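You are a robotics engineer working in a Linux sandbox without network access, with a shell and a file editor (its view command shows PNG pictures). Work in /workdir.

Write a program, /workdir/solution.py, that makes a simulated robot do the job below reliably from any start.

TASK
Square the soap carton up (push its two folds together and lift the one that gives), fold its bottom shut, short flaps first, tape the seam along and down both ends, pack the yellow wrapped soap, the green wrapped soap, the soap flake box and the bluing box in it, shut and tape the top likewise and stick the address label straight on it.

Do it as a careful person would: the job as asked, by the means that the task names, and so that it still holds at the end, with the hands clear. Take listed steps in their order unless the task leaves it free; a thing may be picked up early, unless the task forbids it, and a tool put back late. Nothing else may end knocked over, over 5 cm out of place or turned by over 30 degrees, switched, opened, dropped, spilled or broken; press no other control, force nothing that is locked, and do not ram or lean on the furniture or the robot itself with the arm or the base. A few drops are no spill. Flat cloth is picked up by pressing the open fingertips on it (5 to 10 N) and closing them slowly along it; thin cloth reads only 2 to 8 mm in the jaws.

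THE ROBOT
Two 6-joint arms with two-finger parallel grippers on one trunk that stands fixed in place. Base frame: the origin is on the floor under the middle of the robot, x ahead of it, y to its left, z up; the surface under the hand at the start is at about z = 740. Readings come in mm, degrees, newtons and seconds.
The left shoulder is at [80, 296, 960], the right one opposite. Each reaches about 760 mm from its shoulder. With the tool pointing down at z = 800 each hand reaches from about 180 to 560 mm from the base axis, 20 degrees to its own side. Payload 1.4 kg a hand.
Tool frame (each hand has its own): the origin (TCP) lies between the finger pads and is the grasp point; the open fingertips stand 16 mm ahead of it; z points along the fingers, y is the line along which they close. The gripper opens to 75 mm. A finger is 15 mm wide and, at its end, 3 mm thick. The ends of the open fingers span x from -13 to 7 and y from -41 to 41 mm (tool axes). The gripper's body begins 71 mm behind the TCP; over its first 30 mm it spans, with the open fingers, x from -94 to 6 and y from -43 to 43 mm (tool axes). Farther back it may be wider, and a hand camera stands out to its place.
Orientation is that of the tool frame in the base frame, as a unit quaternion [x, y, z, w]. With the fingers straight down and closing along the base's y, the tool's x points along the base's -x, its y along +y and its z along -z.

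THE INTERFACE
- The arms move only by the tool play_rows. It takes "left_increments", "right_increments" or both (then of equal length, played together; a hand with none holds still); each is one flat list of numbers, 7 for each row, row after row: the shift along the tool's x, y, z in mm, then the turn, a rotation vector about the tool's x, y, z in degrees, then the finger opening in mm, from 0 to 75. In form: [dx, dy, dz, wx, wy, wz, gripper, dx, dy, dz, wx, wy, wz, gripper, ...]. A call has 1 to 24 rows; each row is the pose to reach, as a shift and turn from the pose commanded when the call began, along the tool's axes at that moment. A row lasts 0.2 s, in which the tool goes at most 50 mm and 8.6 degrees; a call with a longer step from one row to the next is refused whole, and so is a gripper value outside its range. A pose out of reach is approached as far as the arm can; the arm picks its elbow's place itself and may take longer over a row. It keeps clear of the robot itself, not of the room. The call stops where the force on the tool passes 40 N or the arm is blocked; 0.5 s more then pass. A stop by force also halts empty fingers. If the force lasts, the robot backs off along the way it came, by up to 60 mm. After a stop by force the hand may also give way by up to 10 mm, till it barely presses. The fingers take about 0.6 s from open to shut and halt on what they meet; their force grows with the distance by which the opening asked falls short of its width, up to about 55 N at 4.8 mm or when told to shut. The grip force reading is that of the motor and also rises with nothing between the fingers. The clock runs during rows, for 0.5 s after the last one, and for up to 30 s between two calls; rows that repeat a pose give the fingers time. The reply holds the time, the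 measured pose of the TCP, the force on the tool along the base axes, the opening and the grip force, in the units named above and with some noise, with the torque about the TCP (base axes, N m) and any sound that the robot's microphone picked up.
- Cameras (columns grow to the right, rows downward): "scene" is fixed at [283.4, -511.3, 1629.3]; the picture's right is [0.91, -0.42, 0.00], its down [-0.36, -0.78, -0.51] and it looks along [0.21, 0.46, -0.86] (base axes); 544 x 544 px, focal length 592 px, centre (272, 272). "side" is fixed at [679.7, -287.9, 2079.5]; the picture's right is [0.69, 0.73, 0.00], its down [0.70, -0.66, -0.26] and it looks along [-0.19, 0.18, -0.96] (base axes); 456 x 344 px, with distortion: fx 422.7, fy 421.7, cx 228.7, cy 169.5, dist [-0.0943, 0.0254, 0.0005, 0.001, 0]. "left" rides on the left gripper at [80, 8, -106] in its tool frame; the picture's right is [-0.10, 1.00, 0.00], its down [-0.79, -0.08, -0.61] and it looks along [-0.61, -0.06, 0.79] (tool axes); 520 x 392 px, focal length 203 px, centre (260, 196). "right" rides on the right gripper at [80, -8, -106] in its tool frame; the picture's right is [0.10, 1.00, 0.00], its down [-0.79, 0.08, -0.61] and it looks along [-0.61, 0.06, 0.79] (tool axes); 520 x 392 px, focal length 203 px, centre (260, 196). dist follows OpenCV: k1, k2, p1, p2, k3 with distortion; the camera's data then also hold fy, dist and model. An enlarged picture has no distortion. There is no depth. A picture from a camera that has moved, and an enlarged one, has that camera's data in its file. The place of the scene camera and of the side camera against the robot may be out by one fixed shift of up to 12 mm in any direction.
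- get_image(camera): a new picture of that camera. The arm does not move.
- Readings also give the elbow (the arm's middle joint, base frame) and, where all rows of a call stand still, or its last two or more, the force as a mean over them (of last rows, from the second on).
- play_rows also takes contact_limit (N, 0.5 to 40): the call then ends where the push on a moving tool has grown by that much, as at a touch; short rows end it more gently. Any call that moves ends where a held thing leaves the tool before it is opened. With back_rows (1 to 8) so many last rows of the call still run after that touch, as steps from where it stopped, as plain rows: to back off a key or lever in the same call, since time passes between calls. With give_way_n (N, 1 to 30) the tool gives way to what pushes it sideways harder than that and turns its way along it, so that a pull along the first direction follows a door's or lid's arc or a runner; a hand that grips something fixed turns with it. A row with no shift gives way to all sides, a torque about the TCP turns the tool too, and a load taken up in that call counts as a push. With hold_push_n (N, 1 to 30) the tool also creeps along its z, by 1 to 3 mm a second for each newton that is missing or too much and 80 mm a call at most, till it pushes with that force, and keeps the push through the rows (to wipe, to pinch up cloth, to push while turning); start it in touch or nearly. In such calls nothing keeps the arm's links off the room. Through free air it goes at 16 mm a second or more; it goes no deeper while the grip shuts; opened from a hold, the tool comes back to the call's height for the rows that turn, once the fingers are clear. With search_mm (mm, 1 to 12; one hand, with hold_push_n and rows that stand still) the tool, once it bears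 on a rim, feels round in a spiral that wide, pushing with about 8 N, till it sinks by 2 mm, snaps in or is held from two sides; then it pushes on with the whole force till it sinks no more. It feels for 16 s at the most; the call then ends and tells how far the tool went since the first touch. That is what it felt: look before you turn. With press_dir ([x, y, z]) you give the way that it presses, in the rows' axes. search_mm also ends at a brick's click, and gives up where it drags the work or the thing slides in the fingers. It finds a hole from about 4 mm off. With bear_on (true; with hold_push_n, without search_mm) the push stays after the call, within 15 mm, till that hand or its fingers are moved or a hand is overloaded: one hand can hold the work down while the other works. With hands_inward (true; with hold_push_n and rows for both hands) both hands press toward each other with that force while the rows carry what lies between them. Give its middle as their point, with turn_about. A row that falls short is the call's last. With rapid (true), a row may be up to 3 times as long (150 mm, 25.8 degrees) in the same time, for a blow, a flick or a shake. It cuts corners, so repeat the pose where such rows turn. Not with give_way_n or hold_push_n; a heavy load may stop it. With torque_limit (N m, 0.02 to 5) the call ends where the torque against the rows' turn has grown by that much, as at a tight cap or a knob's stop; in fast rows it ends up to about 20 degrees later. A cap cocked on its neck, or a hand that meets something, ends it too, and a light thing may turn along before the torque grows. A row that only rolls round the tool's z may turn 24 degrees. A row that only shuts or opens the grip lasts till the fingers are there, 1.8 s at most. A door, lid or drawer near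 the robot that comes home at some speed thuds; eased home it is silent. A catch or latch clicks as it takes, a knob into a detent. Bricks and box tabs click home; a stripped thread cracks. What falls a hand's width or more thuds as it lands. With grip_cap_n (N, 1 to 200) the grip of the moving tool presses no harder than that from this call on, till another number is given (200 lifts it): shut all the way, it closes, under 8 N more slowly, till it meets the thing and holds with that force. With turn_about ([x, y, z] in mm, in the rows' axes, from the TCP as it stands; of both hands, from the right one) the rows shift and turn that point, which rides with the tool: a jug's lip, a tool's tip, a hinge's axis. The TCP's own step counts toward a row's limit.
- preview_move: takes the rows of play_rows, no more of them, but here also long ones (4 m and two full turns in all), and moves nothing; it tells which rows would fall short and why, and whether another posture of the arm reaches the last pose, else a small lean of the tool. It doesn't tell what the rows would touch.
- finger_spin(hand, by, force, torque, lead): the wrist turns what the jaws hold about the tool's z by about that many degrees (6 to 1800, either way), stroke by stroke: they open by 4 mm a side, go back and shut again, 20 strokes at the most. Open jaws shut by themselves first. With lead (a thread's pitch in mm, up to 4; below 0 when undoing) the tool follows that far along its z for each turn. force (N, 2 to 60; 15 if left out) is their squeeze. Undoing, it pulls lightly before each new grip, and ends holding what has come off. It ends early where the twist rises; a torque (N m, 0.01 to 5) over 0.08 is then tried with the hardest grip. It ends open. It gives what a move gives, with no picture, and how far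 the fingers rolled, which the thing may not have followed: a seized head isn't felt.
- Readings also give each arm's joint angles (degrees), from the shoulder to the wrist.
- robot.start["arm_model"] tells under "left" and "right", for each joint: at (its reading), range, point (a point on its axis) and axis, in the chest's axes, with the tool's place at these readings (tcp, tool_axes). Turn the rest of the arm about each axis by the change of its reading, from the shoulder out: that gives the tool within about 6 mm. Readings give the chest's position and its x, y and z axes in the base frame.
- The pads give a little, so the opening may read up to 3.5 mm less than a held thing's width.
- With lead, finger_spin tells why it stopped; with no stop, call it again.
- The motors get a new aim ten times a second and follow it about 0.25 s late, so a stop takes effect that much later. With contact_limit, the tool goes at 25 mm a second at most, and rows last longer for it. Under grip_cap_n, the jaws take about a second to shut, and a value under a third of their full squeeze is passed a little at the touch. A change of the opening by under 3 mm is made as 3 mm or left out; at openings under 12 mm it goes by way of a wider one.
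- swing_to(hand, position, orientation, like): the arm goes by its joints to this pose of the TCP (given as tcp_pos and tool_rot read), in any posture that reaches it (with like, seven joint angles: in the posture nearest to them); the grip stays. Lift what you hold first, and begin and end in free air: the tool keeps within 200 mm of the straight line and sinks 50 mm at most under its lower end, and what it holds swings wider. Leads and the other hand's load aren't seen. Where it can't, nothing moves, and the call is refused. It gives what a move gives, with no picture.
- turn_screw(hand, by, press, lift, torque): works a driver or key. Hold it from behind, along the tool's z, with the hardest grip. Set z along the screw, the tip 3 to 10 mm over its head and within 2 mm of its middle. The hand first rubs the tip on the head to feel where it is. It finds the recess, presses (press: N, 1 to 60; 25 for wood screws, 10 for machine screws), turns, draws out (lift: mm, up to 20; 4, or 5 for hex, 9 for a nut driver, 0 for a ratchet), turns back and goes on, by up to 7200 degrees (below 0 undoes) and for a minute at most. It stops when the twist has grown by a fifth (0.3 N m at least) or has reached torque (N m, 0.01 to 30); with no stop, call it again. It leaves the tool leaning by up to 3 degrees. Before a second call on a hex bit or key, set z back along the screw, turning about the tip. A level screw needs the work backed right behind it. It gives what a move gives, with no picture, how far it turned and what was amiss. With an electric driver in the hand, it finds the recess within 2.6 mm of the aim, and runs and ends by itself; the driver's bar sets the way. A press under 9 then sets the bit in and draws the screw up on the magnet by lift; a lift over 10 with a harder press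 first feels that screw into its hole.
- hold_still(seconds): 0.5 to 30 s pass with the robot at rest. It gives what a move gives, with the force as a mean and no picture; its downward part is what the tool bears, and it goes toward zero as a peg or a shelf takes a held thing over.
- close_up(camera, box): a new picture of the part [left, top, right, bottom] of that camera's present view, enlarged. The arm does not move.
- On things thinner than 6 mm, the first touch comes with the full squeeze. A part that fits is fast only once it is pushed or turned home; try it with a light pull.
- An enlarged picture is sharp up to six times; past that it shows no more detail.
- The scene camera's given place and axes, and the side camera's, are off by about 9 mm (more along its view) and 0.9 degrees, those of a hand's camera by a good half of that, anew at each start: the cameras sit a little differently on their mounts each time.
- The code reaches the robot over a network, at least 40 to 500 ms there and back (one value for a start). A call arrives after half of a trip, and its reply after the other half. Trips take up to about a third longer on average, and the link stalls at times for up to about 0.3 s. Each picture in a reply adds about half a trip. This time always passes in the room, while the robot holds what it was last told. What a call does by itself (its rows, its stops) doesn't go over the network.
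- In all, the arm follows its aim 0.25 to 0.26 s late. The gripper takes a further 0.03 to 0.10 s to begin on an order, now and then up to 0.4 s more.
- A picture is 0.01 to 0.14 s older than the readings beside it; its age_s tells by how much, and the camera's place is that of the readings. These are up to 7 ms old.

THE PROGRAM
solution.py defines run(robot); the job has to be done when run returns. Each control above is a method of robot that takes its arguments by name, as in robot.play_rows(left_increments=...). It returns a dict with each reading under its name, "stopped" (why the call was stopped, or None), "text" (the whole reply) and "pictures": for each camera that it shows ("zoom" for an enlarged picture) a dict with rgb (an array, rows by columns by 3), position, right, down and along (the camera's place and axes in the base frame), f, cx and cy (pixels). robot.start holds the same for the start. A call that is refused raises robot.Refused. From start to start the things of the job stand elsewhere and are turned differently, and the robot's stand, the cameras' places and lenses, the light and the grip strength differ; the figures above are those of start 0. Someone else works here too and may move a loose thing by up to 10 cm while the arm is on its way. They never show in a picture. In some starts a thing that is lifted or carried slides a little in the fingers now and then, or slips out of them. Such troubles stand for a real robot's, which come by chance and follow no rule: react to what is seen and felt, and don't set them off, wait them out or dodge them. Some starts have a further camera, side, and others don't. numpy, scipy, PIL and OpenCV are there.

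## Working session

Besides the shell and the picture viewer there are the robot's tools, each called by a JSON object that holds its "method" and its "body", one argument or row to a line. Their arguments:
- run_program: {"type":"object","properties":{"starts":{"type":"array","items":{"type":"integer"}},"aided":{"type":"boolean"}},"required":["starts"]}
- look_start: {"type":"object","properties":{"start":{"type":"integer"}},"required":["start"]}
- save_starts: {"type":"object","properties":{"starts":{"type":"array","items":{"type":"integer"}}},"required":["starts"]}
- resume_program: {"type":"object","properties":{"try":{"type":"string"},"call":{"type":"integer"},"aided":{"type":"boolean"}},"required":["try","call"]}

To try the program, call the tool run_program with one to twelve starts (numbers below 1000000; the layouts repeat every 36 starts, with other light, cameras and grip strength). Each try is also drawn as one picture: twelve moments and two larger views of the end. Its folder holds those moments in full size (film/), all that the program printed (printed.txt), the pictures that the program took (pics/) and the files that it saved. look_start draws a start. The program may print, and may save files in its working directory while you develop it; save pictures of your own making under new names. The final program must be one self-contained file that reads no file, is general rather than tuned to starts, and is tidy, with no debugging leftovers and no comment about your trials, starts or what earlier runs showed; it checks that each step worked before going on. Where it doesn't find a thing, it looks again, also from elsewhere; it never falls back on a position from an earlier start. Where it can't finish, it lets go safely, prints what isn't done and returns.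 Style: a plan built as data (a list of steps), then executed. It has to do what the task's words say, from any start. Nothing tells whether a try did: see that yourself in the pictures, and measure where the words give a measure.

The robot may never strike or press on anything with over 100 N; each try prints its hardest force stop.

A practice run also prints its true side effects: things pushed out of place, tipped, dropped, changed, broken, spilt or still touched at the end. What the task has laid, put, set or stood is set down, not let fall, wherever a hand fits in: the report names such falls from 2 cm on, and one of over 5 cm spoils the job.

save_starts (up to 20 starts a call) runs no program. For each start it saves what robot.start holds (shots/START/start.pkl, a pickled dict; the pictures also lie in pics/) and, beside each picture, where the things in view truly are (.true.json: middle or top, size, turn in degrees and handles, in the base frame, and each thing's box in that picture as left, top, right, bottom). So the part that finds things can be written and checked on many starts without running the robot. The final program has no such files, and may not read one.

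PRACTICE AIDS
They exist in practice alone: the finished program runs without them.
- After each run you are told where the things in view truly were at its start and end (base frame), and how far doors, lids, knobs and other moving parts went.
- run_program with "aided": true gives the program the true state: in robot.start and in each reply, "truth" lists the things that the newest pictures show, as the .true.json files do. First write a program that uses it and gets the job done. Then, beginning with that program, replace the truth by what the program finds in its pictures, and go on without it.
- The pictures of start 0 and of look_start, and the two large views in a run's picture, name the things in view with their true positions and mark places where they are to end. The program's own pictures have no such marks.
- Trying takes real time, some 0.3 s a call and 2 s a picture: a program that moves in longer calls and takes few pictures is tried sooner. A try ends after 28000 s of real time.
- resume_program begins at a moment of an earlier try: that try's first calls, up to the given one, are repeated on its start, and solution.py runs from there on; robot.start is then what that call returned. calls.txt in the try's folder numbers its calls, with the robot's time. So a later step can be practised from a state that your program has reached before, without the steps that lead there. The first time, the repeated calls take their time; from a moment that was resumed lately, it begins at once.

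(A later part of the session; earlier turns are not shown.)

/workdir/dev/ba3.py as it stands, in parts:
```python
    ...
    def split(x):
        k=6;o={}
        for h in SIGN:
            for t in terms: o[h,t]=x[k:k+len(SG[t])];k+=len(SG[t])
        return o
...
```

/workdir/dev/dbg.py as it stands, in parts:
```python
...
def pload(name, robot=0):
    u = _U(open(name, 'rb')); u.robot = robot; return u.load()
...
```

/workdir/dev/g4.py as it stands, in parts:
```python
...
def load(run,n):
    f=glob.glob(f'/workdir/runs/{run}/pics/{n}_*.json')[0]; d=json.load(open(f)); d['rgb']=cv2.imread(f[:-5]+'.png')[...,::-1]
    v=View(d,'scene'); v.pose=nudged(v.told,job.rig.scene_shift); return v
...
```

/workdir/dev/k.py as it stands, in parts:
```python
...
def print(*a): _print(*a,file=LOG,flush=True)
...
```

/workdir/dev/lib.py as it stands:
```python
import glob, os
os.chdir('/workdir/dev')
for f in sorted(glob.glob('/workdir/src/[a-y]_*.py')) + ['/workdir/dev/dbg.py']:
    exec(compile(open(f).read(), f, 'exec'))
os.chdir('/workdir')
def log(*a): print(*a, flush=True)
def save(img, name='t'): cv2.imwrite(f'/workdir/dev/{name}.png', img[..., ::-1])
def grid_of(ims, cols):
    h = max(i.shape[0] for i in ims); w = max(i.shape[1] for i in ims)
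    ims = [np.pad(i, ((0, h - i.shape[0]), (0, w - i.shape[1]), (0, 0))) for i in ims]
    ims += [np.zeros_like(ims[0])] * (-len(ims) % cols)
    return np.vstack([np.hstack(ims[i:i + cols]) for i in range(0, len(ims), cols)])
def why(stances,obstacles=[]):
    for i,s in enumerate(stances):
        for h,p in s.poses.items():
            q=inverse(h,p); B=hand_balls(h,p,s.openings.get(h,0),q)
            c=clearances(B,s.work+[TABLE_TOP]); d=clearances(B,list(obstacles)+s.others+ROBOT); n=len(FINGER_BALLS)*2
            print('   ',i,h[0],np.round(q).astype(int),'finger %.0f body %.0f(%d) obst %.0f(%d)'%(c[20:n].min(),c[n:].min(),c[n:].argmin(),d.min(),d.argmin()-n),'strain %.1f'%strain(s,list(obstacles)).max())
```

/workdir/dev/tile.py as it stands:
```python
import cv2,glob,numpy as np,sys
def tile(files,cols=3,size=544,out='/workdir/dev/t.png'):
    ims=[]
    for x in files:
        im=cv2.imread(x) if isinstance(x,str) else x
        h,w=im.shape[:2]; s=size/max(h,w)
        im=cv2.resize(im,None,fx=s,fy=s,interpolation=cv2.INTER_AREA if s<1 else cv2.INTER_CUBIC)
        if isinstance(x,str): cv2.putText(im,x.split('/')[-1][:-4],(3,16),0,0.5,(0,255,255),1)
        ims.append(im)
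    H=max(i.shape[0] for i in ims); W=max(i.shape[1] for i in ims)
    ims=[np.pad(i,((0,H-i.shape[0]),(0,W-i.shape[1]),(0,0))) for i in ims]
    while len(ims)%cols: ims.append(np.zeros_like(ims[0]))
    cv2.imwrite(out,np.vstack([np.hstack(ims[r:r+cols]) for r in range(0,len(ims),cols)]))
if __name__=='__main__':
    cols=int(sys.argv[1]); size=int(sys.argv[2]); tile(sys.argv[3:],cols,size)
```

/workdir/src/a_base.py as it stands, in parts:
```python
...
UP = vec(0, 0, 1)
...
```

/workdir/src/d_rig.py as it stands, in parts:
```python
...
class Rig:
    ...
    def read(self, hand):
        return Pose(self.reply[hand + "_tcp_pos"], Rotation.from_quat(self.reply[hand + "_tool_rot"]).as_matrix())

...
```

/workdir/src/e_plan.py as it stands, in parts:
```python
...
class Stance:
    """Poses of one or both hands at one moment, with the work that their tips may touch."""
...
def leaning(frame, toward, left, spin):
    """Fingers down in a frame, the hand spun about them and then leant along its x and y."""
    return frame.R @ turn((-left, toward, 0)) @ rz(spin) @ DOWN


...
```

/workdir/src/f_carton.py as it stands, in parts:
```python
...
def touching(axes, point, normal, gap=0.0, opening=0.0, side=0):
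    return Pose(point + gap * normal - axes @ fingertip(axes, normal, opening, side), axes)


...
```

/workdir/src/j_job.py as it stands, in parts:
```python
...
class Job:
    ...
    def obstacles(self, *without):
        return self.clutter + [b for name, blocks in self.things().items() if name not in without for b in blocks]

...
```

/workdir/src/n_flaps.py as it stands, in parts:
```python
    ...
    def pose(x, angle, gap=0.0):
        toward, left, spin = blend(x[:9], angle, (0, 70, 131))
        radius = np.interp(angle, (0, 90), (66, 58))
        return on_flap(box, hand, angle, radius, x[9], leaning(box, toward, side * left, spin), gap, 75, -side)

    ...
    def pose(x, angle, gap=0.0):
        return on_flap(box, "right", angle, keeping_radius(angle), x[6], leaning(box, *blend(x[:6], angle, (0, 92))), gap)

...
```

{"method": "run_program", "body": {
  "starts": [0,1,2,3],
  "aided": true
}}

```text
start 0: the program ran to its end; ended at 231 s after 108 calls; force stops 0; side effects: none; picture: runs/059_start0/film.png
truly, at the start (base frame, mm): soap carton middle [400.0, -65.0, 742.0], turned -90.0 degrees; wrapped soap middle [345.0, 318.0, 759.0], turned -5.0 degrees; soap carton inside top [355.0, -65.0, 828.0], turned -90.0 degrees; wrapped soap middle [252.0, 228.0, 759.0], turned -19.0 degrees; soap flake box middle [425.0, 140.0, 759.0], turned 0.0 degrees; bluing box middle [449.0, 272.0, 756.0], turned -96.0 degrees; address label middle [545.0, 195.0, 815.0], turned -90.0 degrees; soap carton left bottom flap middle [310.0, -30.0, 749.0], turned to 0.0 degrees (shut 90.0, open 0.0); soap carton front bottom flap middle [306.0, -65.0, 742.0], turned to 0.0 degrees (shut 90.0, open 0.0); soap carton left wall middle [400.0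, -30.0, 749.0], turned to 2.0 degrees (shut 90.0, open 0.0); soap carton left top flap middle [490.0, -30.0, 749.0], turned to 0.0 degrees (shut 90.0, open 0.0); soap carton back bottom flap middle [306.0, -235.0, 752.0], turned to 0.0 degrees (shut 90.0, open 0.0); soap carton front top flap middle [494.0, -65.0, 742.0], turned to 0.0 degrees (shut 90.0, open 0.0); soap carton back wall middle [400.0, -235.0, 752.0], turned to 178.0 degrees (shut 90.0, open 0.0); soap carton right bottom flap middle [310.0, -270.0, 745.0], turned to -0.0 degrees (shut 90.0, open 0.0); label feeder middle [571.0, 195.0, 777.0], turned -90.0 degrees
truly, at the end (base frame, mm): soap carton middle [403.0, -57.0, 742.0], turned -81.0 degrees; wrapped soap middle [345.0, 318.0, 759.0], turned -5.0 degrees; soap carton inside top [359.0, -65.0, 828.0], turned -81.0 degrees; wrapped soap middle [252.0, 228.0, 759.0], turned -19.0 degrees; soap flake box middle [343.0, 408.0, 759.0], turned 0.0 degrees; bluing box middle [449.0, 272.0, 756.0], turned -96.0 degrees; address label middle [545.0, 195.0, 815.0], turned -90.0 degrees; soap carton back bottom flap middle [315.0, -104.0, 912.0], turned to 0.8 degrees (shut 90.0, open 0.0); soap carton back wall middle [408.0, -88.0, 913.0], turned to 100.7 degrees (shut 90.0, open 0.0); soap carton left bottom flap middle [297.0, 33.0, 828.0], turned to 0.0 degrees (shut 90.0, open 0.0); soap carton left wall middle [385.0, 47.0, 828.0], turned to 79.3 degrees (shut 90.0, open 0.0); soap carton back top flap middle [500.0, -73.0, 912.0], turned to 0.0 degrees (shut 90.0, open 0.0); soap carton right bottom flap middle [336.0, -208.0, 827.0], turned to 0.0 degrees (shut 90.0, open 0.0); soap carton left top flap middle [474.0, 62.0, 828.0], turned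 to 0.0 degrees (shut 90.0, open 0.0); soap carton right wall middle [425.0, -193.0, 827.0], turned to 79.3 degrees (shut 90.0, open 0.0); soap carton front bottom flap middle [310.0, -73.0, 742.0], turned to 0.2 degrees (shut 90.0, open 0.0)
truly, parts that move: soap carton left bottom flap turns from 90 (shut) to 0 (open) degrees: 0 at the start, 0 to 0 on the way, 0 at the end; soap carton front bottom flap turns from 90 (shut) to 0 (open) degrees: 0 at the start, 0 to 0.2 on the way, 0.2 at the end; soap carton left wall turns from 90 (shut) to 0 (open) degrees: 2 at the start, 2 to 131.9 on the way, 79.3 at the end; soap carton left top flap turns from 90 (shut) to 0 (open) degrees: 0 at the start, 0 to 0 on the way, 0 at the end; soap carton back bottom flap turns from 90 (shut) to 0 (open) degrees: 0 at the start, 0 to 0.8 on the way, 0.8 at the end; soap carton front top flap turns from 90 (shut) to 0 (open) degrees: 0 at the start, 0 to 0.1 on the way, 0.1 at the end; soap carton back wall turns from 90 (shut) to 0 (open) degrees: 178 at the start, 48.1 to 178 on the way, 100.7 at the end; soap carton right bottom flap turns from 90 (shut) to 0 (open) degrees: -0 at the start, -0 to -0 on the way, 0 at the end
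turn it bottom up: the carton is not to be seen as it should stand
turn it bottom up: the carton is not to be seen as it should stand
dev: stopped

start 1: the program ran to its end; ended at 109 s after 42 calls; force stops 0; side effects: none; picture: runs/059_start1/film.png
truly, at the start (base frame, mm): soap carton middle [448.0, -150.0, 742.0], turned -84.0 degrees; wrapped soap middle [374.0, 199.0, 759.0], turned -93.0 degrees; soap carton inside top [404.0, -155.0, 828.0], turned -84.0 degrees; wrapped soap middle [598.0, 207.0, 759.0], turned 152.0 degrees; soap flake box middle [429.0, 49.0, 759.0], turned -112.0 degrees; bluing box middle [529.0, 54.0, 756.0], turned 117.0 degrees; address label middle [630.0, 73.0, 815.0], turned -95.0 degrees; soap carton left bottom flap middle [355.0, -125.0, 749.0], turned to 0.0 degrees (shut 90.0, open 0.0); soap carton front bottom flap middle [355.0, -160.0, 742.0], turned to 0.0 degrees (shut 90.0, open 0.0); soap carton left wall middle [445.0, -115.0, 749.0], turned to 2.0 degrees (shut 90.0, open 0.0); soap carton back bottom flap middle [374.0, -329.0, 752.0], turned to 0.0 degrees (shut 90.0, open 0.0); soap carton left top flap middle [534.0, -105.0, 749.0], turned to 0.0 degrees (shut 90.0, open 0.0); soap carton right bottom flap middle [381.0, -363.0, 745.0], turned to -0.0 degrees (shut 90.0, open 0.0); label feeder middle [655.0, 71.0, 777.0], turned -95.0 degrees; soap carton front top flap middle [542.0, -140.0, 742.0], turned to 0.0 degrees (shut 90.0, open 0.0); soap carton back wall middle [467.0, -319.0, 752.0], turned to 178.0 degrees (shut 90.0, open 0.0)
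truly, at the end (base frame, mm): soap carton middle [448.0, -150.0, 742.0], turned -84.0 degrees; wrapped soap middle [374.0, 199.0, 759.0], turned -93.0 degrees; soap carton inside top [404.0, -155.0, 828.0], turned -84.0 degrees; wrapped soap middle [598.0, 207.0, 759.0], turned 152.0 degrees; soap flake box middle [465.0, 159.0, 759.0], turned -119.0 degrees; bluing box middle [529.0, 54.0, 756.0], turned 117.0 degrees; address label middle [630.0, 73.0, 815.0], turned -95.0 degrees; soap carton back bottom flap middle [374.0, -329.0, 752.0], turned to 0.0 degrees (shut 90.0, open 0.0); soap carton right bottom flap middle [381.0, -363.0, 745.0], turned to -0.0 degrees (shut 90.0, open 0.0); soap carton left bottom flap middle [355.0, -125.0, 749.0], turned to 0.0 degrees (shut 90.0, open 0.0); soap carton left wall middle [445.0, -115.0, 749.0], turned to 2.0 degrees (shut 90.0, open 0.0); soap carton front bottom flap middle [355.0, -160.0, 742.0], turned to 0.0 degrees (shut 90.0, open 0.0); soap carton back wall middle [467.0, -319.0, 752.0], turned to 178.0 degrees (shut 90.0, open 0.0); soap carton right wall middle [471.0, -354.0, 745.0], turned to 2.0 degrees (shut 90.0, open 0.0); soap carton left top flap middle [534.0, -105.0, 749.0], turned to 0.0 degrees (shut 90.0, open 0.0); red tape gun middle [442.0, -588.0, 769.0], turned 7.0 degrees
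truly, parts that move: soap carton left bottom flap turns from 90 (shut) to 0 (open) degrees: 0 at the start, 0 to 0 on the way, 0 at the end; soap carton front bottom flap turns from 90 (shut) to 0 (open) degrees: 0 at the start, 0 to 0 on the way, 0 at the end; soap carton left wall turns from 90 (shut) to 0 (open) degrees: 2 at the start, 2 to 2 on the way, 2 at the end; soap carton back bottom flap turns from 90 (shut) to 0 (open) degrees: 0 at the start, 0 to 0 on the way, 0 at the end; soap carton left top flap turns from 90 (shut) to 0 (open) degrees: 0 at the start, 0 to 0 on the way, 0 at the end; soap carton right bottom flap turns from 90 (shut) to 0 (open) degrees: -0 at the start, -0 to -0 on the way, -0 at the end; soap carton front top flap turns from 90 (shut) to 0 (open) degrees: 0 at the start, 0 to 0 on the way, 0 at the end; soap carton back wall turns from 90 (shut) to 0 (open) degrees: 178 at the start, 178 to 178 on the way, 178 at the end
draw the flat carton near: out of reach for the left hand
draw the flat carton near: out of reach for the left hand
dev: stopped

start 2: the program ran to its end; ended at 67 s after 40 calls; force stops 0; side effects: none; picture: runs/059_start2/film.png
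truly, at the start (base frame, mm): wrapped soap middle [510.0, 161.0, 759.0], turned -49.0 degrees; soap carton inside top [452.0, -219.0, 828.0], turned -84.0 degrees; wrapped soap middle [328.0, -54.0, 759.0], turned -176.0 degrees; soap flake box middle [351.0, 194.0, 759.0], turned 128.0 degrees; bluing box middle [352.0, 73.0, 756.0], turned -64.0 degrees; address label middle [633.0, 57.0, 815.0], turned -89.0 degrees; soap carton left bottom flap middle [403.0, -189.0, 749.0], turned to 0.0 degrees (shut 90.0, open 0.0); soap carton front bottom flap middle [403.0, -224.0, 742.0], turned to 0.0 degrees (shut 90.0, open 0.0); soap carton left wall middle [493.0, -179.0, 749.0], turned to 2.0 degrees (shut 90.0, open 0.0); soap carton back bottom flap middle [421.0, -393.0, 752.0], turned to 0.0 degrees (shut 90.0, open 0.0); soap carton left top flap middle [582.0, -170.0, 749.0], turned to 0.0 degrees (shut 90.0, open 0.0); soap carton front top flap middle [590.0, -205.0, 742.0], turned to 0.0 degrees (shut 90.0, open 0.0); soap carton back wall middle [514.0, -383.0, 752.0], turned to 178.0 degrees (shut 90.0, open 0.0); soap carton right bottom flap middle [428.0, -427.0, 745.0], turned to -0.0 degrees (shut 90.0, open 0.0); soap carton right wall middle [517.0, -418.0, 745.0], turned to 2.0 degrees (shut 90.0, open 0.0); soap carton back top flap middle [607.0, -374.0, 752.0], turned to -0.0 degrees (shut 90.0, open 0.0)
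truly, at the end (base frame, mm): soap carton middle [496.0, -214.0, 742.0], turned -84.0 degrees; wrapped soap middle [510.0, 161.0, 759.0], turned -49.0 degrees; soap carton inside top [452.0, -219.0, 828.0], turned -84.0 degrees; wrapped soap middle [328.0, -54.0, 759.0], turned -176.0 degrees; soap flake box middle [351.0, 194.0, 759.0], turned 128.0 degrees; bluing box middle [352.0, 73.0, 756.0], turned -64.0 degrees; address label middle [633.0, 57.0, 815.0], turned -89.0 degrees; soap carton left bottom flap middle [403.0, -189.0, 749.0], turned to 0.0 degrees (shut 90.0, open 0.0); soap carton front bottom flap middle [403.0, -224.0, 742.0], turned to 0.0 degrees (shut 90.0, open 0.0); soap carton left wall middle [493.0, -179.0, 749.0], turned to 2.0 degrees (shut 90.0, open 0.0); soap carton left top flap middle [582.0, -170.0, 749.0], turned to 0.0 degrees (shut 90.0, open 0.0); soap carton front top flap middle [590.0, -205.0, 742.0], turned to 0.0 degrees (shut 90.0, open 0.0); label feeder middle [659.0, 58.0, 777.0], turned -89.0 degrees; soap carton back bottom flap middle [421.0, -393.0, 752.0], turned to 0.0 degrees (shut 90.0, open 0.0); soap carton back wall middle [514.0, -383.0, 752.0], turned to 178.0 degrees (shut 90.0, open 0.0); soap carton right bottom flap middle [428.0, -427.0, 745.0], turned to -0.0 degrees (shut 90.0, open 0.0)
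truly, parts that move: soap carton left bottom flap turns from 90 (shut) to 0 (open) degrees: 0 at the start, 0 to 0 on the way, 0 at the end; soap carton front bottom flap turns from 90 (shut) to 0 (open) degrees: 0 at the start, 0 to 0 on the way, 0 at the end; soap carton left wall turns from 90 (shut) to 0 (open) degrees: 2 at the start, 2 to 2 on the way, 2 at the end; soap carton back bottom flap turns from 90 (shut) to 0 (open) degrees: 0 at the start, 0 to 0 on the way, 0 at the end; soap carton left top flap turns from 90 (shut) to 0 (open) degrees: 0 at the start, 0 to 0 on the way, 0 at the end; soap carton front top flap turns from 90 (shut) to 0 (open) degrees: 0 at the start, 0 to 0 on the way, 0 at the end; soap carton back wall turns from 90 (shut) to 0 (open) degrees: 178 at the start, 178 to 178 on the way, 178 at the end; soap carton right bottom flap turns from 90 (shut) to 0 (open) degrees: -0 at the start, -0 to -0 on the way, -0 at the end
find the things: the yellow wrapped soap is not to be seen
find the things: the yellow wrapped soap is not to be seen
dev: stopped

start 3: the program ran to its end; ended at 267 s after 106 calls; force stops 0; side effects: none; picture: runs/059_start3/film.png
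truly, at the start (base frame, mm): soap carton middle [426.0, -214.0, 742.0], turned -92.0 degrees; wrapped soap middle [344.0, -10.0, 759.0], turned -73.0 degrees; soap carton inside top [381.0, -213.0, 828.0], turned -92.0 degrees; wrapped soap middle [346.0, 176.0, 759.0], turned -72.0 degrees; soap flake box middle [468.0, -20.0, 759.0], turned 24.0 degrees; bluing box middle [458.0, 89.0, 756.0], turned 156.0 degrees; address label middle [589.0, 108.0, 815.0], turned -104.0 degrees; soap carton left bottom flap middle [337.0, -176.0, 749.0], turned to 0.0 degrees (shut 90.0, open 0.0); soap carton front bottom flap middle [332.0, -211.0, 742.0], turned to 0.0 degrees (shut 90.0, open 0.0); soap carton left wall middle [427.0, -179.0, 749.0], turned to 2.0 degrees (shut 90.0, open 0.0); soap carton back bottom flap middle [327.0, -381.0, 752.0], turned to 0.0 degrees (shut 90.0, open 0.0); soap carton back wall middle [420.0, -384.0, 752.0], turned to 178.0 degrees (shut 90.0, open 0.0); soap carton left top flap middle [517.0, -182.0, 749.0], turned to 0.0 degrees (shut 90.0, open 0.0); soap carton front top flap middle [520.0, -217.0, 742.0], turned to 0.0 degrees (shut 90.0, open 0.0); soap carton right bottom flap middle [329.0, -416.0, 745.0], turned to -0.0 degrees (shut 90.0, open 0.0); soap carton right wall middle [419.0, -419.0, 745.0], turned to 2.0 degrees (shut 90.0, open 0.0)
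truly, at the end (base frame, mm): soap carton middle [390.0, -164.0, 742.0], turned -81.0 degrees; wrapped soap middle [436.0, 200.0, 759.0], turned -99.0 degrees; soap carton inside top [346.0, -172.0, 828.0], turned -81.0 degrees; wrapped soap middle [346.0, 176.0, 759.0], turned -72.0 degrees; soap flake box middle [524.0, 236.0, 759.0], turned 82.0 degrees; bluing box middle [458.0, 89.0, 756.0], turned 156.0 degrees; address label middle [589.0, 108.0, 815.0], turned -104.0 degrees; soap carton back bottom flap middle [324.0, -340.0, 796.0], turned to 0.0 degrees (shut 90.0, open 0.0); soap carton back wall middle [417.0, -325.0, 796.0], turned to 162.8 degrees (shut 90.0, open 0.0); soap carton right bottom flap middle [335.0, -378.0, 767.0], turned to -0.0 degrees (shut 90.0, open 0.0); soap carton right wall middle [423.0, -364.0, 767.0], turned to 17.2 degrees (shut 90.0, open 0.0); soap carton left wall middle [384.0, -126.0, 771.0], turned to 17.2 degrees (shut 90.0, open 0.0); soap carton left bottom flap middle [295.0, -140.0, 771.0], turned to 0.1 degrees (shut 90.0, open 0.0); soap carton left top flap middle [473.0, -111.0, 771.0], turned to 0.1 degrees (shut 90.0, open 0.0); soap carton back top flap middle [509.0, -309.0, 796.0], turned to 0.0 degrees (shut 90.0, open 0.0); soap carton right top flap middle [512.0, -349.0, 767.0], turned to -0.0 degrees (shut 90.0, open 0.0)
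truly, parts that move: soap carton left bottom flap turns from 90 (shut) to 0 (open) degrees: 0 at the start, 0 to 0.1 on the way, 0.1 at the end; soap carton front bottom flap turns from 90 (shut) to 0 (open) degrees: 0 at the start, 0 to 0.6 on the way, 0.6 at the end; soap carton left wall turns from 90 (shut) to 0 (open) degrees: 2 at the start, 2 to 79.5 on the way, 17.2 at the end; soap carton back bottom flap turns from 90 (shut) to 0 (open) degrees: 0 at the start, 0 to 0 on the way, 0 at the end; soap carton back wall turns from 90 (shut) to 0 (open) degrees: 178 at the start, 100.5 to 178 on the way, 162.8 at the end; soap carton left top flap turns from 90 (shut) to 0 (open) degrees: 0 at the start, 0 to 0.1 on the way, 0.1 at the end; soap carton front top flap turns from 90 (shut) to 0 (open) degrees: 0 at the start, 0 to 0 on the way, 0 at the end; soap carton right bottom flap turns from 90 (shut) to 0 (open) degrees: -0 at the start, -0 to -0 on the way, -0 at the end
square the carton up: the carton is not to be seen as it should stand
square the carton up: the carton is not to be seen as it should stand
dev: stopped
```

```bash
cd /workdir; for s in 0 1 2 3; do echo "== $s"; grep -v "^  put\|   plan" runs/059_start$s/log.txt | sed 's/np.float64//g' | cut -c1-210; done
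```

```text
== 0
--- 0 find the things
calibrated {'left': 1547, 'right': 1507, 'scene': 257} 0.19006031394534179
  table 207.5 452.5 carton [409.5 -65.  740. ] 0.5 gun [ 572.1 -508.8  769. ] 10 label [553.  198.2 815. ] {'yello': [352.0, 320.0], 'green': [259.0, 228.0], 'soap ': [434.0, 142.0], 'bluin': [456.0, 274.0]}
  frame [ 9.7 -2.3  0. ] 0.57 resid [0.7 0.8 0.5 0.4 0.3 0.4 1.9]
DONE 0 find the things call 20 t=60.1 real 97 cpu 35
--- 1 make room
places [398. -86. 740.] 8.0 route 2 work [ 418. -175.  740.] cost 3.8 0.2
  v0065_thing m=0.82 sl [432.2 141.2 759. ] moved 2 0.0 soap flake box err [-1.1 -0.6  0. ] 0.2 tilt 0
DONE 1 make room call 39 t=97.6 real 128 cpu 38
--- 2 draw the flat carton near
  drag left [-10.   0.   0.   8.   0.] 0.0
  drag right [-10.   0.   0.  -8.   0.] 0.0
  v0101_carton m=0.28 slr [ 410.2 -151.4  746.5] 0.7 moved 2 0.2  err [-0.9 -3.1 -0.5] 0.2 TRUE [ 411.2 -148.3  747. ] yaw 0.6 top [100   1   0] walls 2.0 {}
  dragged l t=109 p [384.  -52.6 766. ] err [14.   6.4 21.1] [ 0.  -2.   0.8] F [0.1 4.3 8. ] op 0.0 room 33
  dragged r t=109 p [ 410.9 -257.1  768.1] err [-9.6 17.8 14.8] [ 4.4  2.1 -0.2] F [-4.4  3.2  7.3] op 0.0 room 46
  v0111_carton m=0.31 slr [ 409.8 -162.1  746.5] 6.8 moved 8 1.2  err [-0.5 -2.3 -0.5] -0.1 TRUE [ 410.3 -159.8  747. ] yaw 6.9 top [99 12  0] walls 2.0 {}
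DONE 2 draw the flat carton near call 50 t=115.9 real 144 cpu 41
--- 3 square the carton up
  v0118_carton m=0.23 slr [ 409.8 -163.6  746.5] 6.8 moved 2 0.0  err [-0.5 -3.8 -0.5] -0.1 TRUE [ 410.3 -159.8  747. ] yaw 6.9 top [99 12  0] walls 2.0 {}
  square l t=135 p [383.8  23.1 758.4] err [-6.8 12.6 -9.5] [3.  1.4 0.4] F [-3.1  4.7  0.1] op 0.0 room 61
  square r t=135 p [ 414.1 -240.6  919. ] err [ 3.5 -9.9 13.1] [-2.5 -2.3 -0.6] F [ 1.1 -1.4  6. ] op 0.0 room 34
  walls [((0.28), (88.0))]
  v0158_carton m=0.21 slr [ 401.1 -105.9  828.4] 7.4 moved 1 0.3  err [ 0.4 -4.7 -0.1] -0.6 TRUE [ 400.7 -101.2  828.5] yaw 8.0 top [99 14  0] walls 85.7 {}
DONE 3 square the carton up call 72 t=165.9 real 191 cpu 46
--- 4 turn it bottom up
  pinch left [ 52.   36.7 -18. ] 0.0
  pinch right [ 56.3  53.4 -17.9] 0.0
  v0168_carton m=0.28 slr [ 400.4 -106.7  828.4] 7.7 moved 1 0.3  err [-0.4 -5.5 -0.1] -0.4 TRUE [ 400.7 -101.2  828.5] yaw 8.0 top [99 14  0] walls 85.7 {}
  carry l t=180 p [413.1  14.1 975.4] err [ 0.3 -1.1 -0.2] [ 0.  -0.3 -0.1] F [-3.9  1.1 -0.7] op 0.0 room 49
  carry r t=180 p [ 436.9 -220.9  963.3] err [ 0.3 -0.5 -0.2] [-0.5  0.  -0.5] F [-3.2  0.7 -0.8] op 0.0 room 35
    carry TRUE [415.9 -73.  826.8] yaw 9.7 top [99 17  0] walls 77.8 {}
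  carry l t=185 p [336.1 -90.3 986.5] err [ 0.1 -0.2 -0.1] [-0.2  0.  -0.2] F [-1.6  3.2 -0.6] op 0.0 room 24
  carry r t=185 p [ 468.7 -282.9  971.7] err [ 0.3 -1.8  1.2] [-0.2 -0.2 -0.2] F [-2.   1.9 -0.1] op 0.0 room 4
    carry TRUE [415.9 -73.  826.8] yaw 9.7 top [99 17  0] walls 77.8 {}
  carry l t=188 p [335.1 -90.  945. ] err [-1.5  1.2 -1.1] [ 0.5  0.4 -0.1] F [-0.3  0.1  1.8] op 0.0 room 24
  carry r t=188 p [ 468.2 -282.9  927.3] err [ 0.3 -1.9 -0.2] [-0.2 -0.5 -0.1] F [-0.8  0.1  1.7] op 0.0 room 12
    carry TRUE [415.9 -73.  826.8] yaw 9.7 top [99 17  0] walls 77.8 {}
  v0196_carton m=0.04 slr [ 395.5 -215.   876.5] 21.0 moved 46 14.0  err [ -20.2 -144.    49. ] 11.3 TRUE [415.7 -71.  827.5] yaw 9.7 top [99 17  0] walls 79.3 {}
  v0196_carton m=0.08 slr [ 357.5 -108.2  876.5] 10.0 moved 90 25.0  err [-58.2 -37.2  49. ] 0.2 TRUE [415.7 -71.  827.5] yaw 9.7 top [99 17  0] walls 79.3 {}
  v0202_carton m=0.05 slr [ 394.8 -215.   876.5] 20.7 moved 46 14.3  err [ -20.9 -144.    49. ] 11.0 TRUE [415.7 -71.  827.5] yaw 9.7 top [99 17  0] walls 79.3 {}
  v0202_carton m=0.04 slr [ 533.8 -290.   876.5] 0.1 moved 163 34.9  err [ 118.1 -219.    49. ] -9.7 TRUE [415.7 -71.  827.5] yaw 9.7 top [99 17  0] walls 79.3 {}
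TROUBLE turn it bottom up the carton is not to be seen as it should stand [('turn_bottom_up', 1862), ('bring_to_work', 1887), ('see_carton', 1374)]
   l t=210 p [ 334.6   41.  1009.1] err [-0.4  1.  -0.9] [0.1 0.1 0.2] F [ 0.8 -1.1 -0.1] op 0.0 room 37
   r t=210 p [ 308.4 -332.8 1014.4] err [-0.8 -0.7 -2.6] [ 0.2  0.3 -0.2] F [ 2.3 -1.1  0.5] op 0.0 room 6
  v0215_carton m=0.05 slr [ 395.5 -213.5  876.5] 20.7 moved 45 14.3  err [ -20.2 -142.5   49. ] 11.0 TRUE [415.7 -71.  827.5] yaw 9.7 top [99 17  0] walls 79.3 {}
  v0215_carton m=0.08 slr [ 356.8 -106.   876.5] 11.1 moved 92 23.9  err [-58.9 -35.   49. ] 1.3 TRUE [415.7 -71.  827.5] yaw 9.7 top [99 17  0] walls 79.3 {}
  v0222_carton m=0.05 slr [ 396.2 -213.5  876.5] 20.7 moved 44 14.3  err [ -19.4 -142.5   49. ] 11.0 TRUE [415.7 -71.  827.5] yaw 9.7 top [99 17  0] walls 79.3 {}
  v0222_carton m=0.05 slr [ 526.2 -285.5  876.5] -0.7 moved 155 35.7  err [ 110.6 -214.5   49. ] -10.5 TRUE [415.7 -71.  827.5] yaw 9.7 top [99 17  0] walls 79.3 {}
TROUBLE turn it bottom up the carton is not to be seen as it should stand [('turn_bottom_up', 1862), ('bring_to_work', 1887), ('see_carton', 1374)]
   l t=230 p [ 334.5   39.9 1010.5] err [-0.5 -0.1  0.5] [-0.  -0.3 -0.2] F [-0.4  0.5 -0.9] op 0.0 room 37
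   r t=230 p [ 309.3 -332.5 1016.5] err [ 0.1 -0.4 -0.5] [-0.1 -0.1 -0.2] F [ 0.3 -1.6 -1.1] op 0.0 room 6
== 1
--- 0 find the things
calibrated {'left': 1174, 'right': 1225, 'scene': 185} 0.20409731486674212
  table 237.5 347.5 carton [ 438.6 -157.8  740. ] 5.0 gun [ 572.8 -631.6  769. ] 5 label [623.2  64.  815. ] {'yello': [370.0, 194.0], 'green': [595.0, 199.0], 'soap ': [424.0, 42.0], 'bluin': [524.0, 46.0]}
  frame [-6.7 -0.5  0. ] -0.80 resid [0.5 0.9 0.6 0.6 1.  0.3 1.3]
DONE 0 find the things call 20 t=61.9 real 91 cpu 31
--- 1 make room
places [ 398. -166.  740.] 8.0 route 2 work [ 418. -175.  740.] cost 2.6 1.8
  v0071_thing m=0.92 sl [423.5  41.  759. ] moved 2 0.0 soap flake box err [ 0.6 -1.6  0. ] -0.5 tilt 0
DONE 1 make room call 37 t=99.0 real 119 cpu 34
--- 2 draw the flat carton near
  drag left [-91.6   9.1   2.9  -1.8  16.2] 74.0
  drag right [-10.   0.   0.  -8.   0.] 0.0
TROUBLE draw the flat carton near out of reach for the left hand [('draw_near', 1718), ('approach', 1389), ('travel', 1296), ('travel', 806)]
   l t=99 p [466.5 158.9 835.7] err [ 0.2 -0.1 -1.8] [-0.2  0.2  0. ] F [ 0.2 -0.4 -1.3] op 74.1 room 21
   r t=99 p [ 315.8 -385.2  993.8] err [-1.7 -1.5 -2.5] [ 0.   0.4 -0.3] F [2.4 0.  1. ] op 75.0 room 17
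  drag left [-91.6   9.1   2.9  -1.8  16.2] 74.0
  drag right [-10.   0.   0.  -8.   0.] 0.0
TROUBLE draw the flat carton near out of reach for the left hand [('draw_near', 1718), ('approach', 1389), ('travel', 1296), ('travel', 806)]
   l t=108 p [ 335.7  -26.7 1007.7] err [ 0.7  0.7 -2.3] [0.3 0.3 0.2] F [ 2.4 -1.4  1.3] op 74.1 room 58
   r t=108 p [ 309.  -399.2 1005.2] err [-1.4  0.2 -0.4] [0.1 0.4 0. ] F [ 2.9 -1.1  1.9] op 75.0 room 12
== 2
--- 0 find the things
calibrated {'left': 1317, 'right': 1331, 'scene': 184} 0.21107350846171818
TROUBLE find the things the yellow wrapped soap is not to be seen [('survey', 1331), ('sure', 1311)]
   l t=24 p [344.5  97.3 996. ] err [ 0.7 -0.6  0.6] [-0.3  0.  -0. ] F [-3.6  2.6 -1.5] op 74.9 room 10
   r t=24 p [349.  -95.8 992.7] err [0.2 0.6 0.2] [-0.1 -0.2 -0.1] F [-2.4 -0.8 -2.2] op 74.9 room 10
calibrated {'left': 1224, 'right': 1316, 'scene': 199} 0.21480766120031616
TROUBLE find the things the yellow wrapped soap is not to be seen [('survey', 1331), ('sure', 1311)]
   l t=66 p [357.8  91.7 990.8] err [ 0.6 -0.3 -1.2] [ 0.3 -0.2  0.1] F [-2.3  0.3 -0.8] op 74.9 room 12
   r t=66 p [356.5 -94.  993.2] err [ 0.2 -0.3  0.7] [0.2 0.1 0.1] F [-2.9 -1.7 -1.7] op 74.9 room 13
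== 3
--- 0 find the things
calibrated {'left': 1377, 'right': 1219, 'scene': 132} 0.20109611005007766
  table 227.5 297.5 carton [ 403.1 -226.6  740. ] -3.2 gun [ 598.2 -588.6  769. ] 26 label [575.  97. 815.] {'yello': [325.0, -18.0], 'green': [331.0, 170.0], 'soap ': [450.0, -30.0], 'bluin': [442.0, 80.0]}
  frame [-17.6  -0.2   0. ] -1.10 resid [1.1 1.7 0.9 0.5 1.7]
DONE 0 find the things call 20 t=63.0 real 93 cpu 32
--- 1 make room
places [ 370. -214.  740.] 4.0 route 2 work [ 418. -175.  740.] cost 7.3 3.2
  v0071_thing m=0.85 sl [326.8 -18.2 759. ] moved 2 0.3 wrapped soap err [ 0.6 -1.4  0. ] -0.2 tilt 0
  v0102_thing m=0.85 sl [452.5 -30.  759. ] moved 2 0.7 soap flake box err [ 2.6 -0.8  0. ] 1.1 tilt 0
DONE 1 make room call 51 t=135.6 real 150 cpu 39
--- 2 draw the flat carton near
  drag left [-43.6 128.  -33.1 -21.1  32. ] 20.6
  drag right [-10.   0.   0.  -8.   0.] 0.0
  v0141_carton m=0.29 slr [ 398.2 -310.7  746.5] -3.0 moved 1 0.2  err [-1.3 -3.4 -0.5] -0.2 TRUE [ 399.6 -307.3  747. ] yaw -2.8 top [100  -5   0] walls 2.0 {}
  dragged l t=149 p [ 321.8 -124.8  769.7] err [ 31.  -13.4  32.7] [-3.3 -7.3 -0. ] F [ 2.8 -1.4  6.1] op 0.0 room 11
  dragged r t=149 p [ 378.  -389.9  767.3] err [21.1 -8.9 11.8] [-1.5 -4.5 -0.3] F [ 3.8 -2.5  6.4] op 0.0 room 51
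  v0151_carton m=0.29 slr [ 383.2 -299.5  746.5] 4.0 moved 7 0.0  err [-0.7 -3.  -0.6] -0.0 TRUE [ 383.9 -296.4  747.1] yaw 4.0 top [100   7   0] walls 2.0 {}
DONE 2 draw the flat carton near call 62 t=156.3 real 169 cpu 42
--- 3 square the carton up
  v0160_carton m=0.20 slr [ 383.2 -301.   746.5] 2.8 moved 2 1.2  err [-0.6 -4.5 -0.5] -1.3 TRUE [ 383.8 -296.5  747. ] yaw 4.0 top [100   7   0] walls 2.0 {}
  square l t=179 p [ 379.1 -100.6  760.1] err [ 3.4 26.4 -9. ] [5.  1.8 1.2] F [-2.3  9.9  3.7] op 0.0 room 47
  square r t=179 p [ 386.6 -381.2  918.2] err [ -0.1 -14.8  10.7] [-3.7 -0.1  0.4] F [-2.8 -3.4  4.1] op 0.0 room 31
  walls [((0.08), (88.0)), ((0.08), (76.0)), ((0.08), (100.0)), ((0.11), (2.0)), ((0.14), (29.0)), ((0.11), (45.0)), ((0.1), (60.0))]
  v0203_carton m=0.12 slr [ 376.1 -273.4  784.7] 8.0 moved 0 0.0  err [ -5.  -20.7  15.7] -0.1 TRUE [ 381.1 -252.7  769. ] yaw 8.1 top [99 14  0] walls 17.2 {}
  v0203_carton m=0.12 slr [ 376.1 -273.4  784.7] 8.0 moved 0 0.0  err [ -5.  -20.7  15.7] -0.1 TRUE [ 381.1 -252.7  769. ] yaw 8.1 top [99 14  0] walls 17.2 {}
  v0221_carton m=0.10 slr [ 376.1 -272.6  784.7] 8.0 moved 1 0.0  err [ -5.  -19.9  15.7] -0.1 TRUE [ 381.1 -252.7  769. ] yaw 8.1 top [99 14  0] walls 17.2 {}
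  v0221_carton m=0.10 slr [ 269.1 -283.6  784.7] -2.1 moved 107 10.1  err [-112.   -30.9   15.7] -10.1 TRUE [ 381.1 -252.7  769. ] yaw 8.1 top [99 14  0] walls 17.2 {}
TROUBLE square the carton up the carton is not to be seen as it should stand [('square_up', 1795), ('see_carton', 1374)]
   l t=228 p [ 338.4  -58.9 1009.7] err [ 3.4 -0.5 -0.3] [ 0.1 -0.2 -0.2] F [-3.1  3.1 -1.6] op 0.0 room 57
   r t=228 p [ 293.  -387.8  992.3] err [1.1 0.4 0.3] [-0.2 -0.1  0.4] F [-1.4  1.7 -1.5] op 0.0 room 15
  walls [((0.07), (97.0)), ((0.06), (75.0)), ((0.06), (100.0)), ((0.13), (2.0)), ((0.15), (25.0)), ((0.08), (45.0)), ((0.07), (61.0))]
  v0249_carton m=0.09 slr [ 369.8 -213.8  779.4] 8.2 moved 27 0.0  err [-11.4  38.9  10.4] 0.1 TRUE [ 381.1 -252.7  769. ] yaw 8.1 top [99 14  0] walls 17.2 {}
  v0249_carton m=0.13 slr [ 378.8 -270.3  779.4] 7.7 moved 31 0.5  err [ -2.4 -17.6  10.4] -0.3 TRUE [ 381.1 -252.7  769. ] yaw 8.1 top [99 14  0] walls 17.2 {}
  v0258_carton m=0.11 slr [ 372.8 -240.   779.4] 8.5 moved 0 0.2  err [-8.4 12.6 10.4] 0.4 TRUE [ 381.1 -252.7  769. ] yaw 8.1 top [99 14  0] walls 17.2 {}
  v0258_carton m=0.13 slr [ 377.8 -267.   779.4] 8.0 moved 27 0.2  err [ -3.4 -14.4  10.4] -0.1 TRUE [ 381.1 -252.7  769. ] yaw 8.1 top [99 14  0] walls 17.2 {}
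TROUBLE square the carton up the carton is not to be seen as it should stand [('square_up', 1769), ('approach', 1390), ('see_carton', 1374)]
   l t=266 p [ 338.7  -26.  1007.2] err [ 3.7 -0.8 -2.8] [ 0.3  0.2 -0.5] F [ 0.6  0.3 -2.3] op 0.0 room 54
   r t=266 p [ 292.5 -366.   991.4] err [-1.5  0.4 -1.3] [0.4 0.2 0.2] F [ 1.8 -1.7  1.5] op 0.0 room 15
```

```bash
cd /workdir && cat dev/e16.py | head -50; ls runs/059_start0/film | head -20; grep -c "" runs/059_start0/calls.txt; sed -n 72,90p runs/059_start0/calls.txt | tr '\n' ';'
```

```text
def s_square(job):
    rig=job.rig; C,a,D=true_carton(rig,('scene','right')); square(rig,C,40)
def s_flip1(job):
    rig=job.rig; K,D=true_box(rig,tag='squared')
    P=lambda dz=0,dx=0,**k: {h:[pinch_pose(K,h,-36,-15,50,50,**k).shifted(vec(0,0,dz)+K.R[:,0]*dx)] for h in HANDS}
    rig.follow({h:rig.joint_path(h,p[0]) for h,p in P(60,gap=50).items()})
    rig.follow(P(gap=12),rest=1)
    rig.follow(P(F=4),step=8,rest=1); st(rig,'pinch')
    for dz,dx in ((60,10),(100,30),(120,45),(135,60),(150,60)):
        rig.follow(P(dz,dx,F=3.5,up=.6),step=10,rest=3); true_box(rig,tag=dz)
    st(rig,'top'); shot(job,K.p+vec(0,0,100))
    for dz,dx in ((120,60),(110,60),(100,60),(95,60)):
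        rig.follow(P(dz,dx,F=3.5,up=.3),step=10,rest=1); true_box(rig,tag=dz)
    rig.follow(P(dz,dx,gap=25),step=10,rest=1); true_box(rig,tag='free'); shot(job,K.p+vec(0,0,100))
def run(robot): dev_run(robot,[s_square,s_flip1])
00_0s.png
01_13s.png
02_60s.png
03_78s.png
04_95s.png
05_109s.png
06_134s.png
07_152s.png
08_180s.png
09_203s.png
10_223s.png
11_231s.png
108
72 165.9 s hold_still;73 168.8 s play_rows;74 169.1 s close_up;75 169.7 s get_image;76 170.3 s get_image;77 174.2 s play_rows;78 179.6 s play_rows;79 180.0 s close_up;80 184.9 s play_rows;81 185.3 s close_up;82 188.0 s play_rows;83 188.3 s close_up;84 190.6 s play_rows;85 192.1 s play_rows;86 196.3 s play_rows;87 196.7 s close_up;88 197.3 s get_image;89 197.8 s get_image;90 202.8 s play_rows;
```

```bash
cd /workdir && python3 - <<'E'
import cv2,numpy as np
ims=[cv2.imread(f) for f in ('runs/059_start0/v0168_carton.png','runs/059_start3/v0160_carton.png','runs/059_start3/v0203_carton.png')]
cv2.imwrite('dev/t.png',np.vstack(ims))
E
```

```text
(no output)
```

View /workdir/dev/t.png

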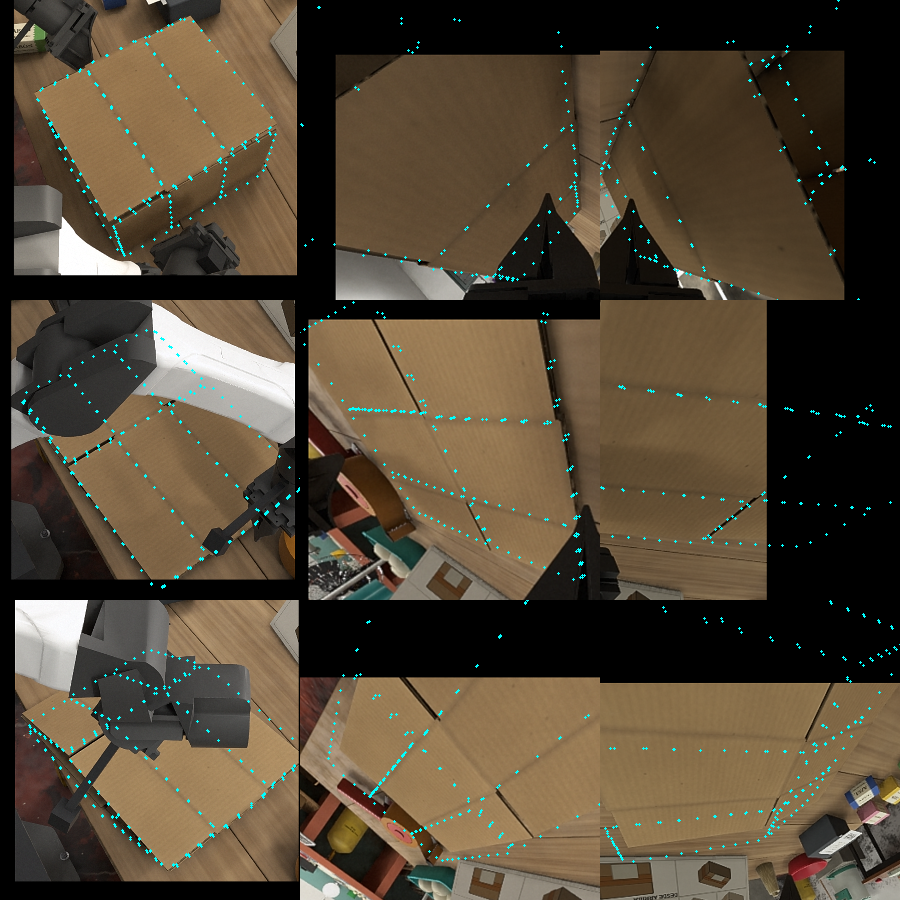

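```bash
cd /workdir && cat >> dev/lib.py <<'E'
def ck(run, what):
    """the job as it was after a step of a run"""
    for l in open('/workdir/runs/%s/log.txt' % run):
        if l.startswith('DONE') and what in l:
            t = float(l.split(' t=')[1].split()[0]); m = os.path.getmtime('/workdir/runs/%s/log.txt' % run)
            c = [f for f in glob.glob('/workdir/dev/ck/*.pkl') if abs(float(os.path.basename(f).split('_')[0]) - t) < 0.06 and os.path.getmtime(f) < m + 1]
            return pload(max(c, key=os.path.getmtime))[1]
def pics_of(run):
    import json
    for f in sorted(glob.glob('/workdir/runs/%s/pics/*.png' % run)):
        d = json.load(open(f[:-4] + '.json')); d['rgb'] = cv2.imread(f)[..., ::-1].copy(); yield os.path.basename(f)[:-4], d
E
cat > dev/t1.py <<'E'
exec(open('/workdir/dev/lib.py').read())
for r in ('059_start1','059_start3'):
    job=ck(r,'make room'); print([(round(b.pose.p[1]),round(b.pose.p[0]-150)) for b in job.clutter])
    front=job.route[0]; P=touching(leaning(front,0,8,0),front((-10,25,11)),UP); print(P.p)
    why([Stance({'left':P})],job.obstacles('carton'))
print([n for n,d in pics_of('059_start2')]); print({k:v for k,v in next(pics_of('059_start2'))[1].items() if k!='rgb'})
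E
python3 dev/t1.py; python3 dev/tile.py 4 390 $(ls runs/059_start2/pics/*left.png | head -7) $(ls runs/059_start2/pics/*scene.png | sed -n 2p)
```

```text
[(308, 798), (228, 766), (148, 766), (68, 798), (-12, 686), (-92, 670), (-172, 654), (-252, 630), (-332, 630), (-412, 630), (-492, 630), (-572, 702), (-652, 702), (-732, 710), (-812, 710)]
[ 426.8 -132.1  766.9]
    0 l [ 45  85 -13 101  85  50] finger 36 body 83(2) obst 98(2) strain 88.2
[(258, 788), (178, 756), (98, 756), (18, 788), (-62, 788), (-142, 716), (-222, 708), (-302, 692), (-382, 676), (-462, 660), (-542, 652), (-622, 692), (-702, 692), (-782, 692), (-862, 700)]
[ 395.1 -199.5  766.9]
    0 l [ 52  86 -44 132  85  49] finger 36 body 83(2) obst 91(32) strain 134.4
['000_left', '000_right', '000_scene', '000_side', '002_left', '003_right', '006_scene', '007_left', '008_right', '010_left', '011_right', '014_left', '015_right', '018_left', '019_right', '021_left', '022_right', '027_left', '028_right', '031_scene', '032_left', '033_right', '035_left', '036_right', '039_left', '040_right', '043_left', '044_right', '046_left', '047_right']
{'position': [174.6, 110.3, 1120.0], 'right': [0.1016, 0.9948, 0.0025], 'down': [0.782, -0.0815, 0.618], 'along': [0.615, -0.0607, -0.7862], 'f': 203.3, 'cx': 260.0, 'cy': 196.0, 'age_s': 0.11}
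```

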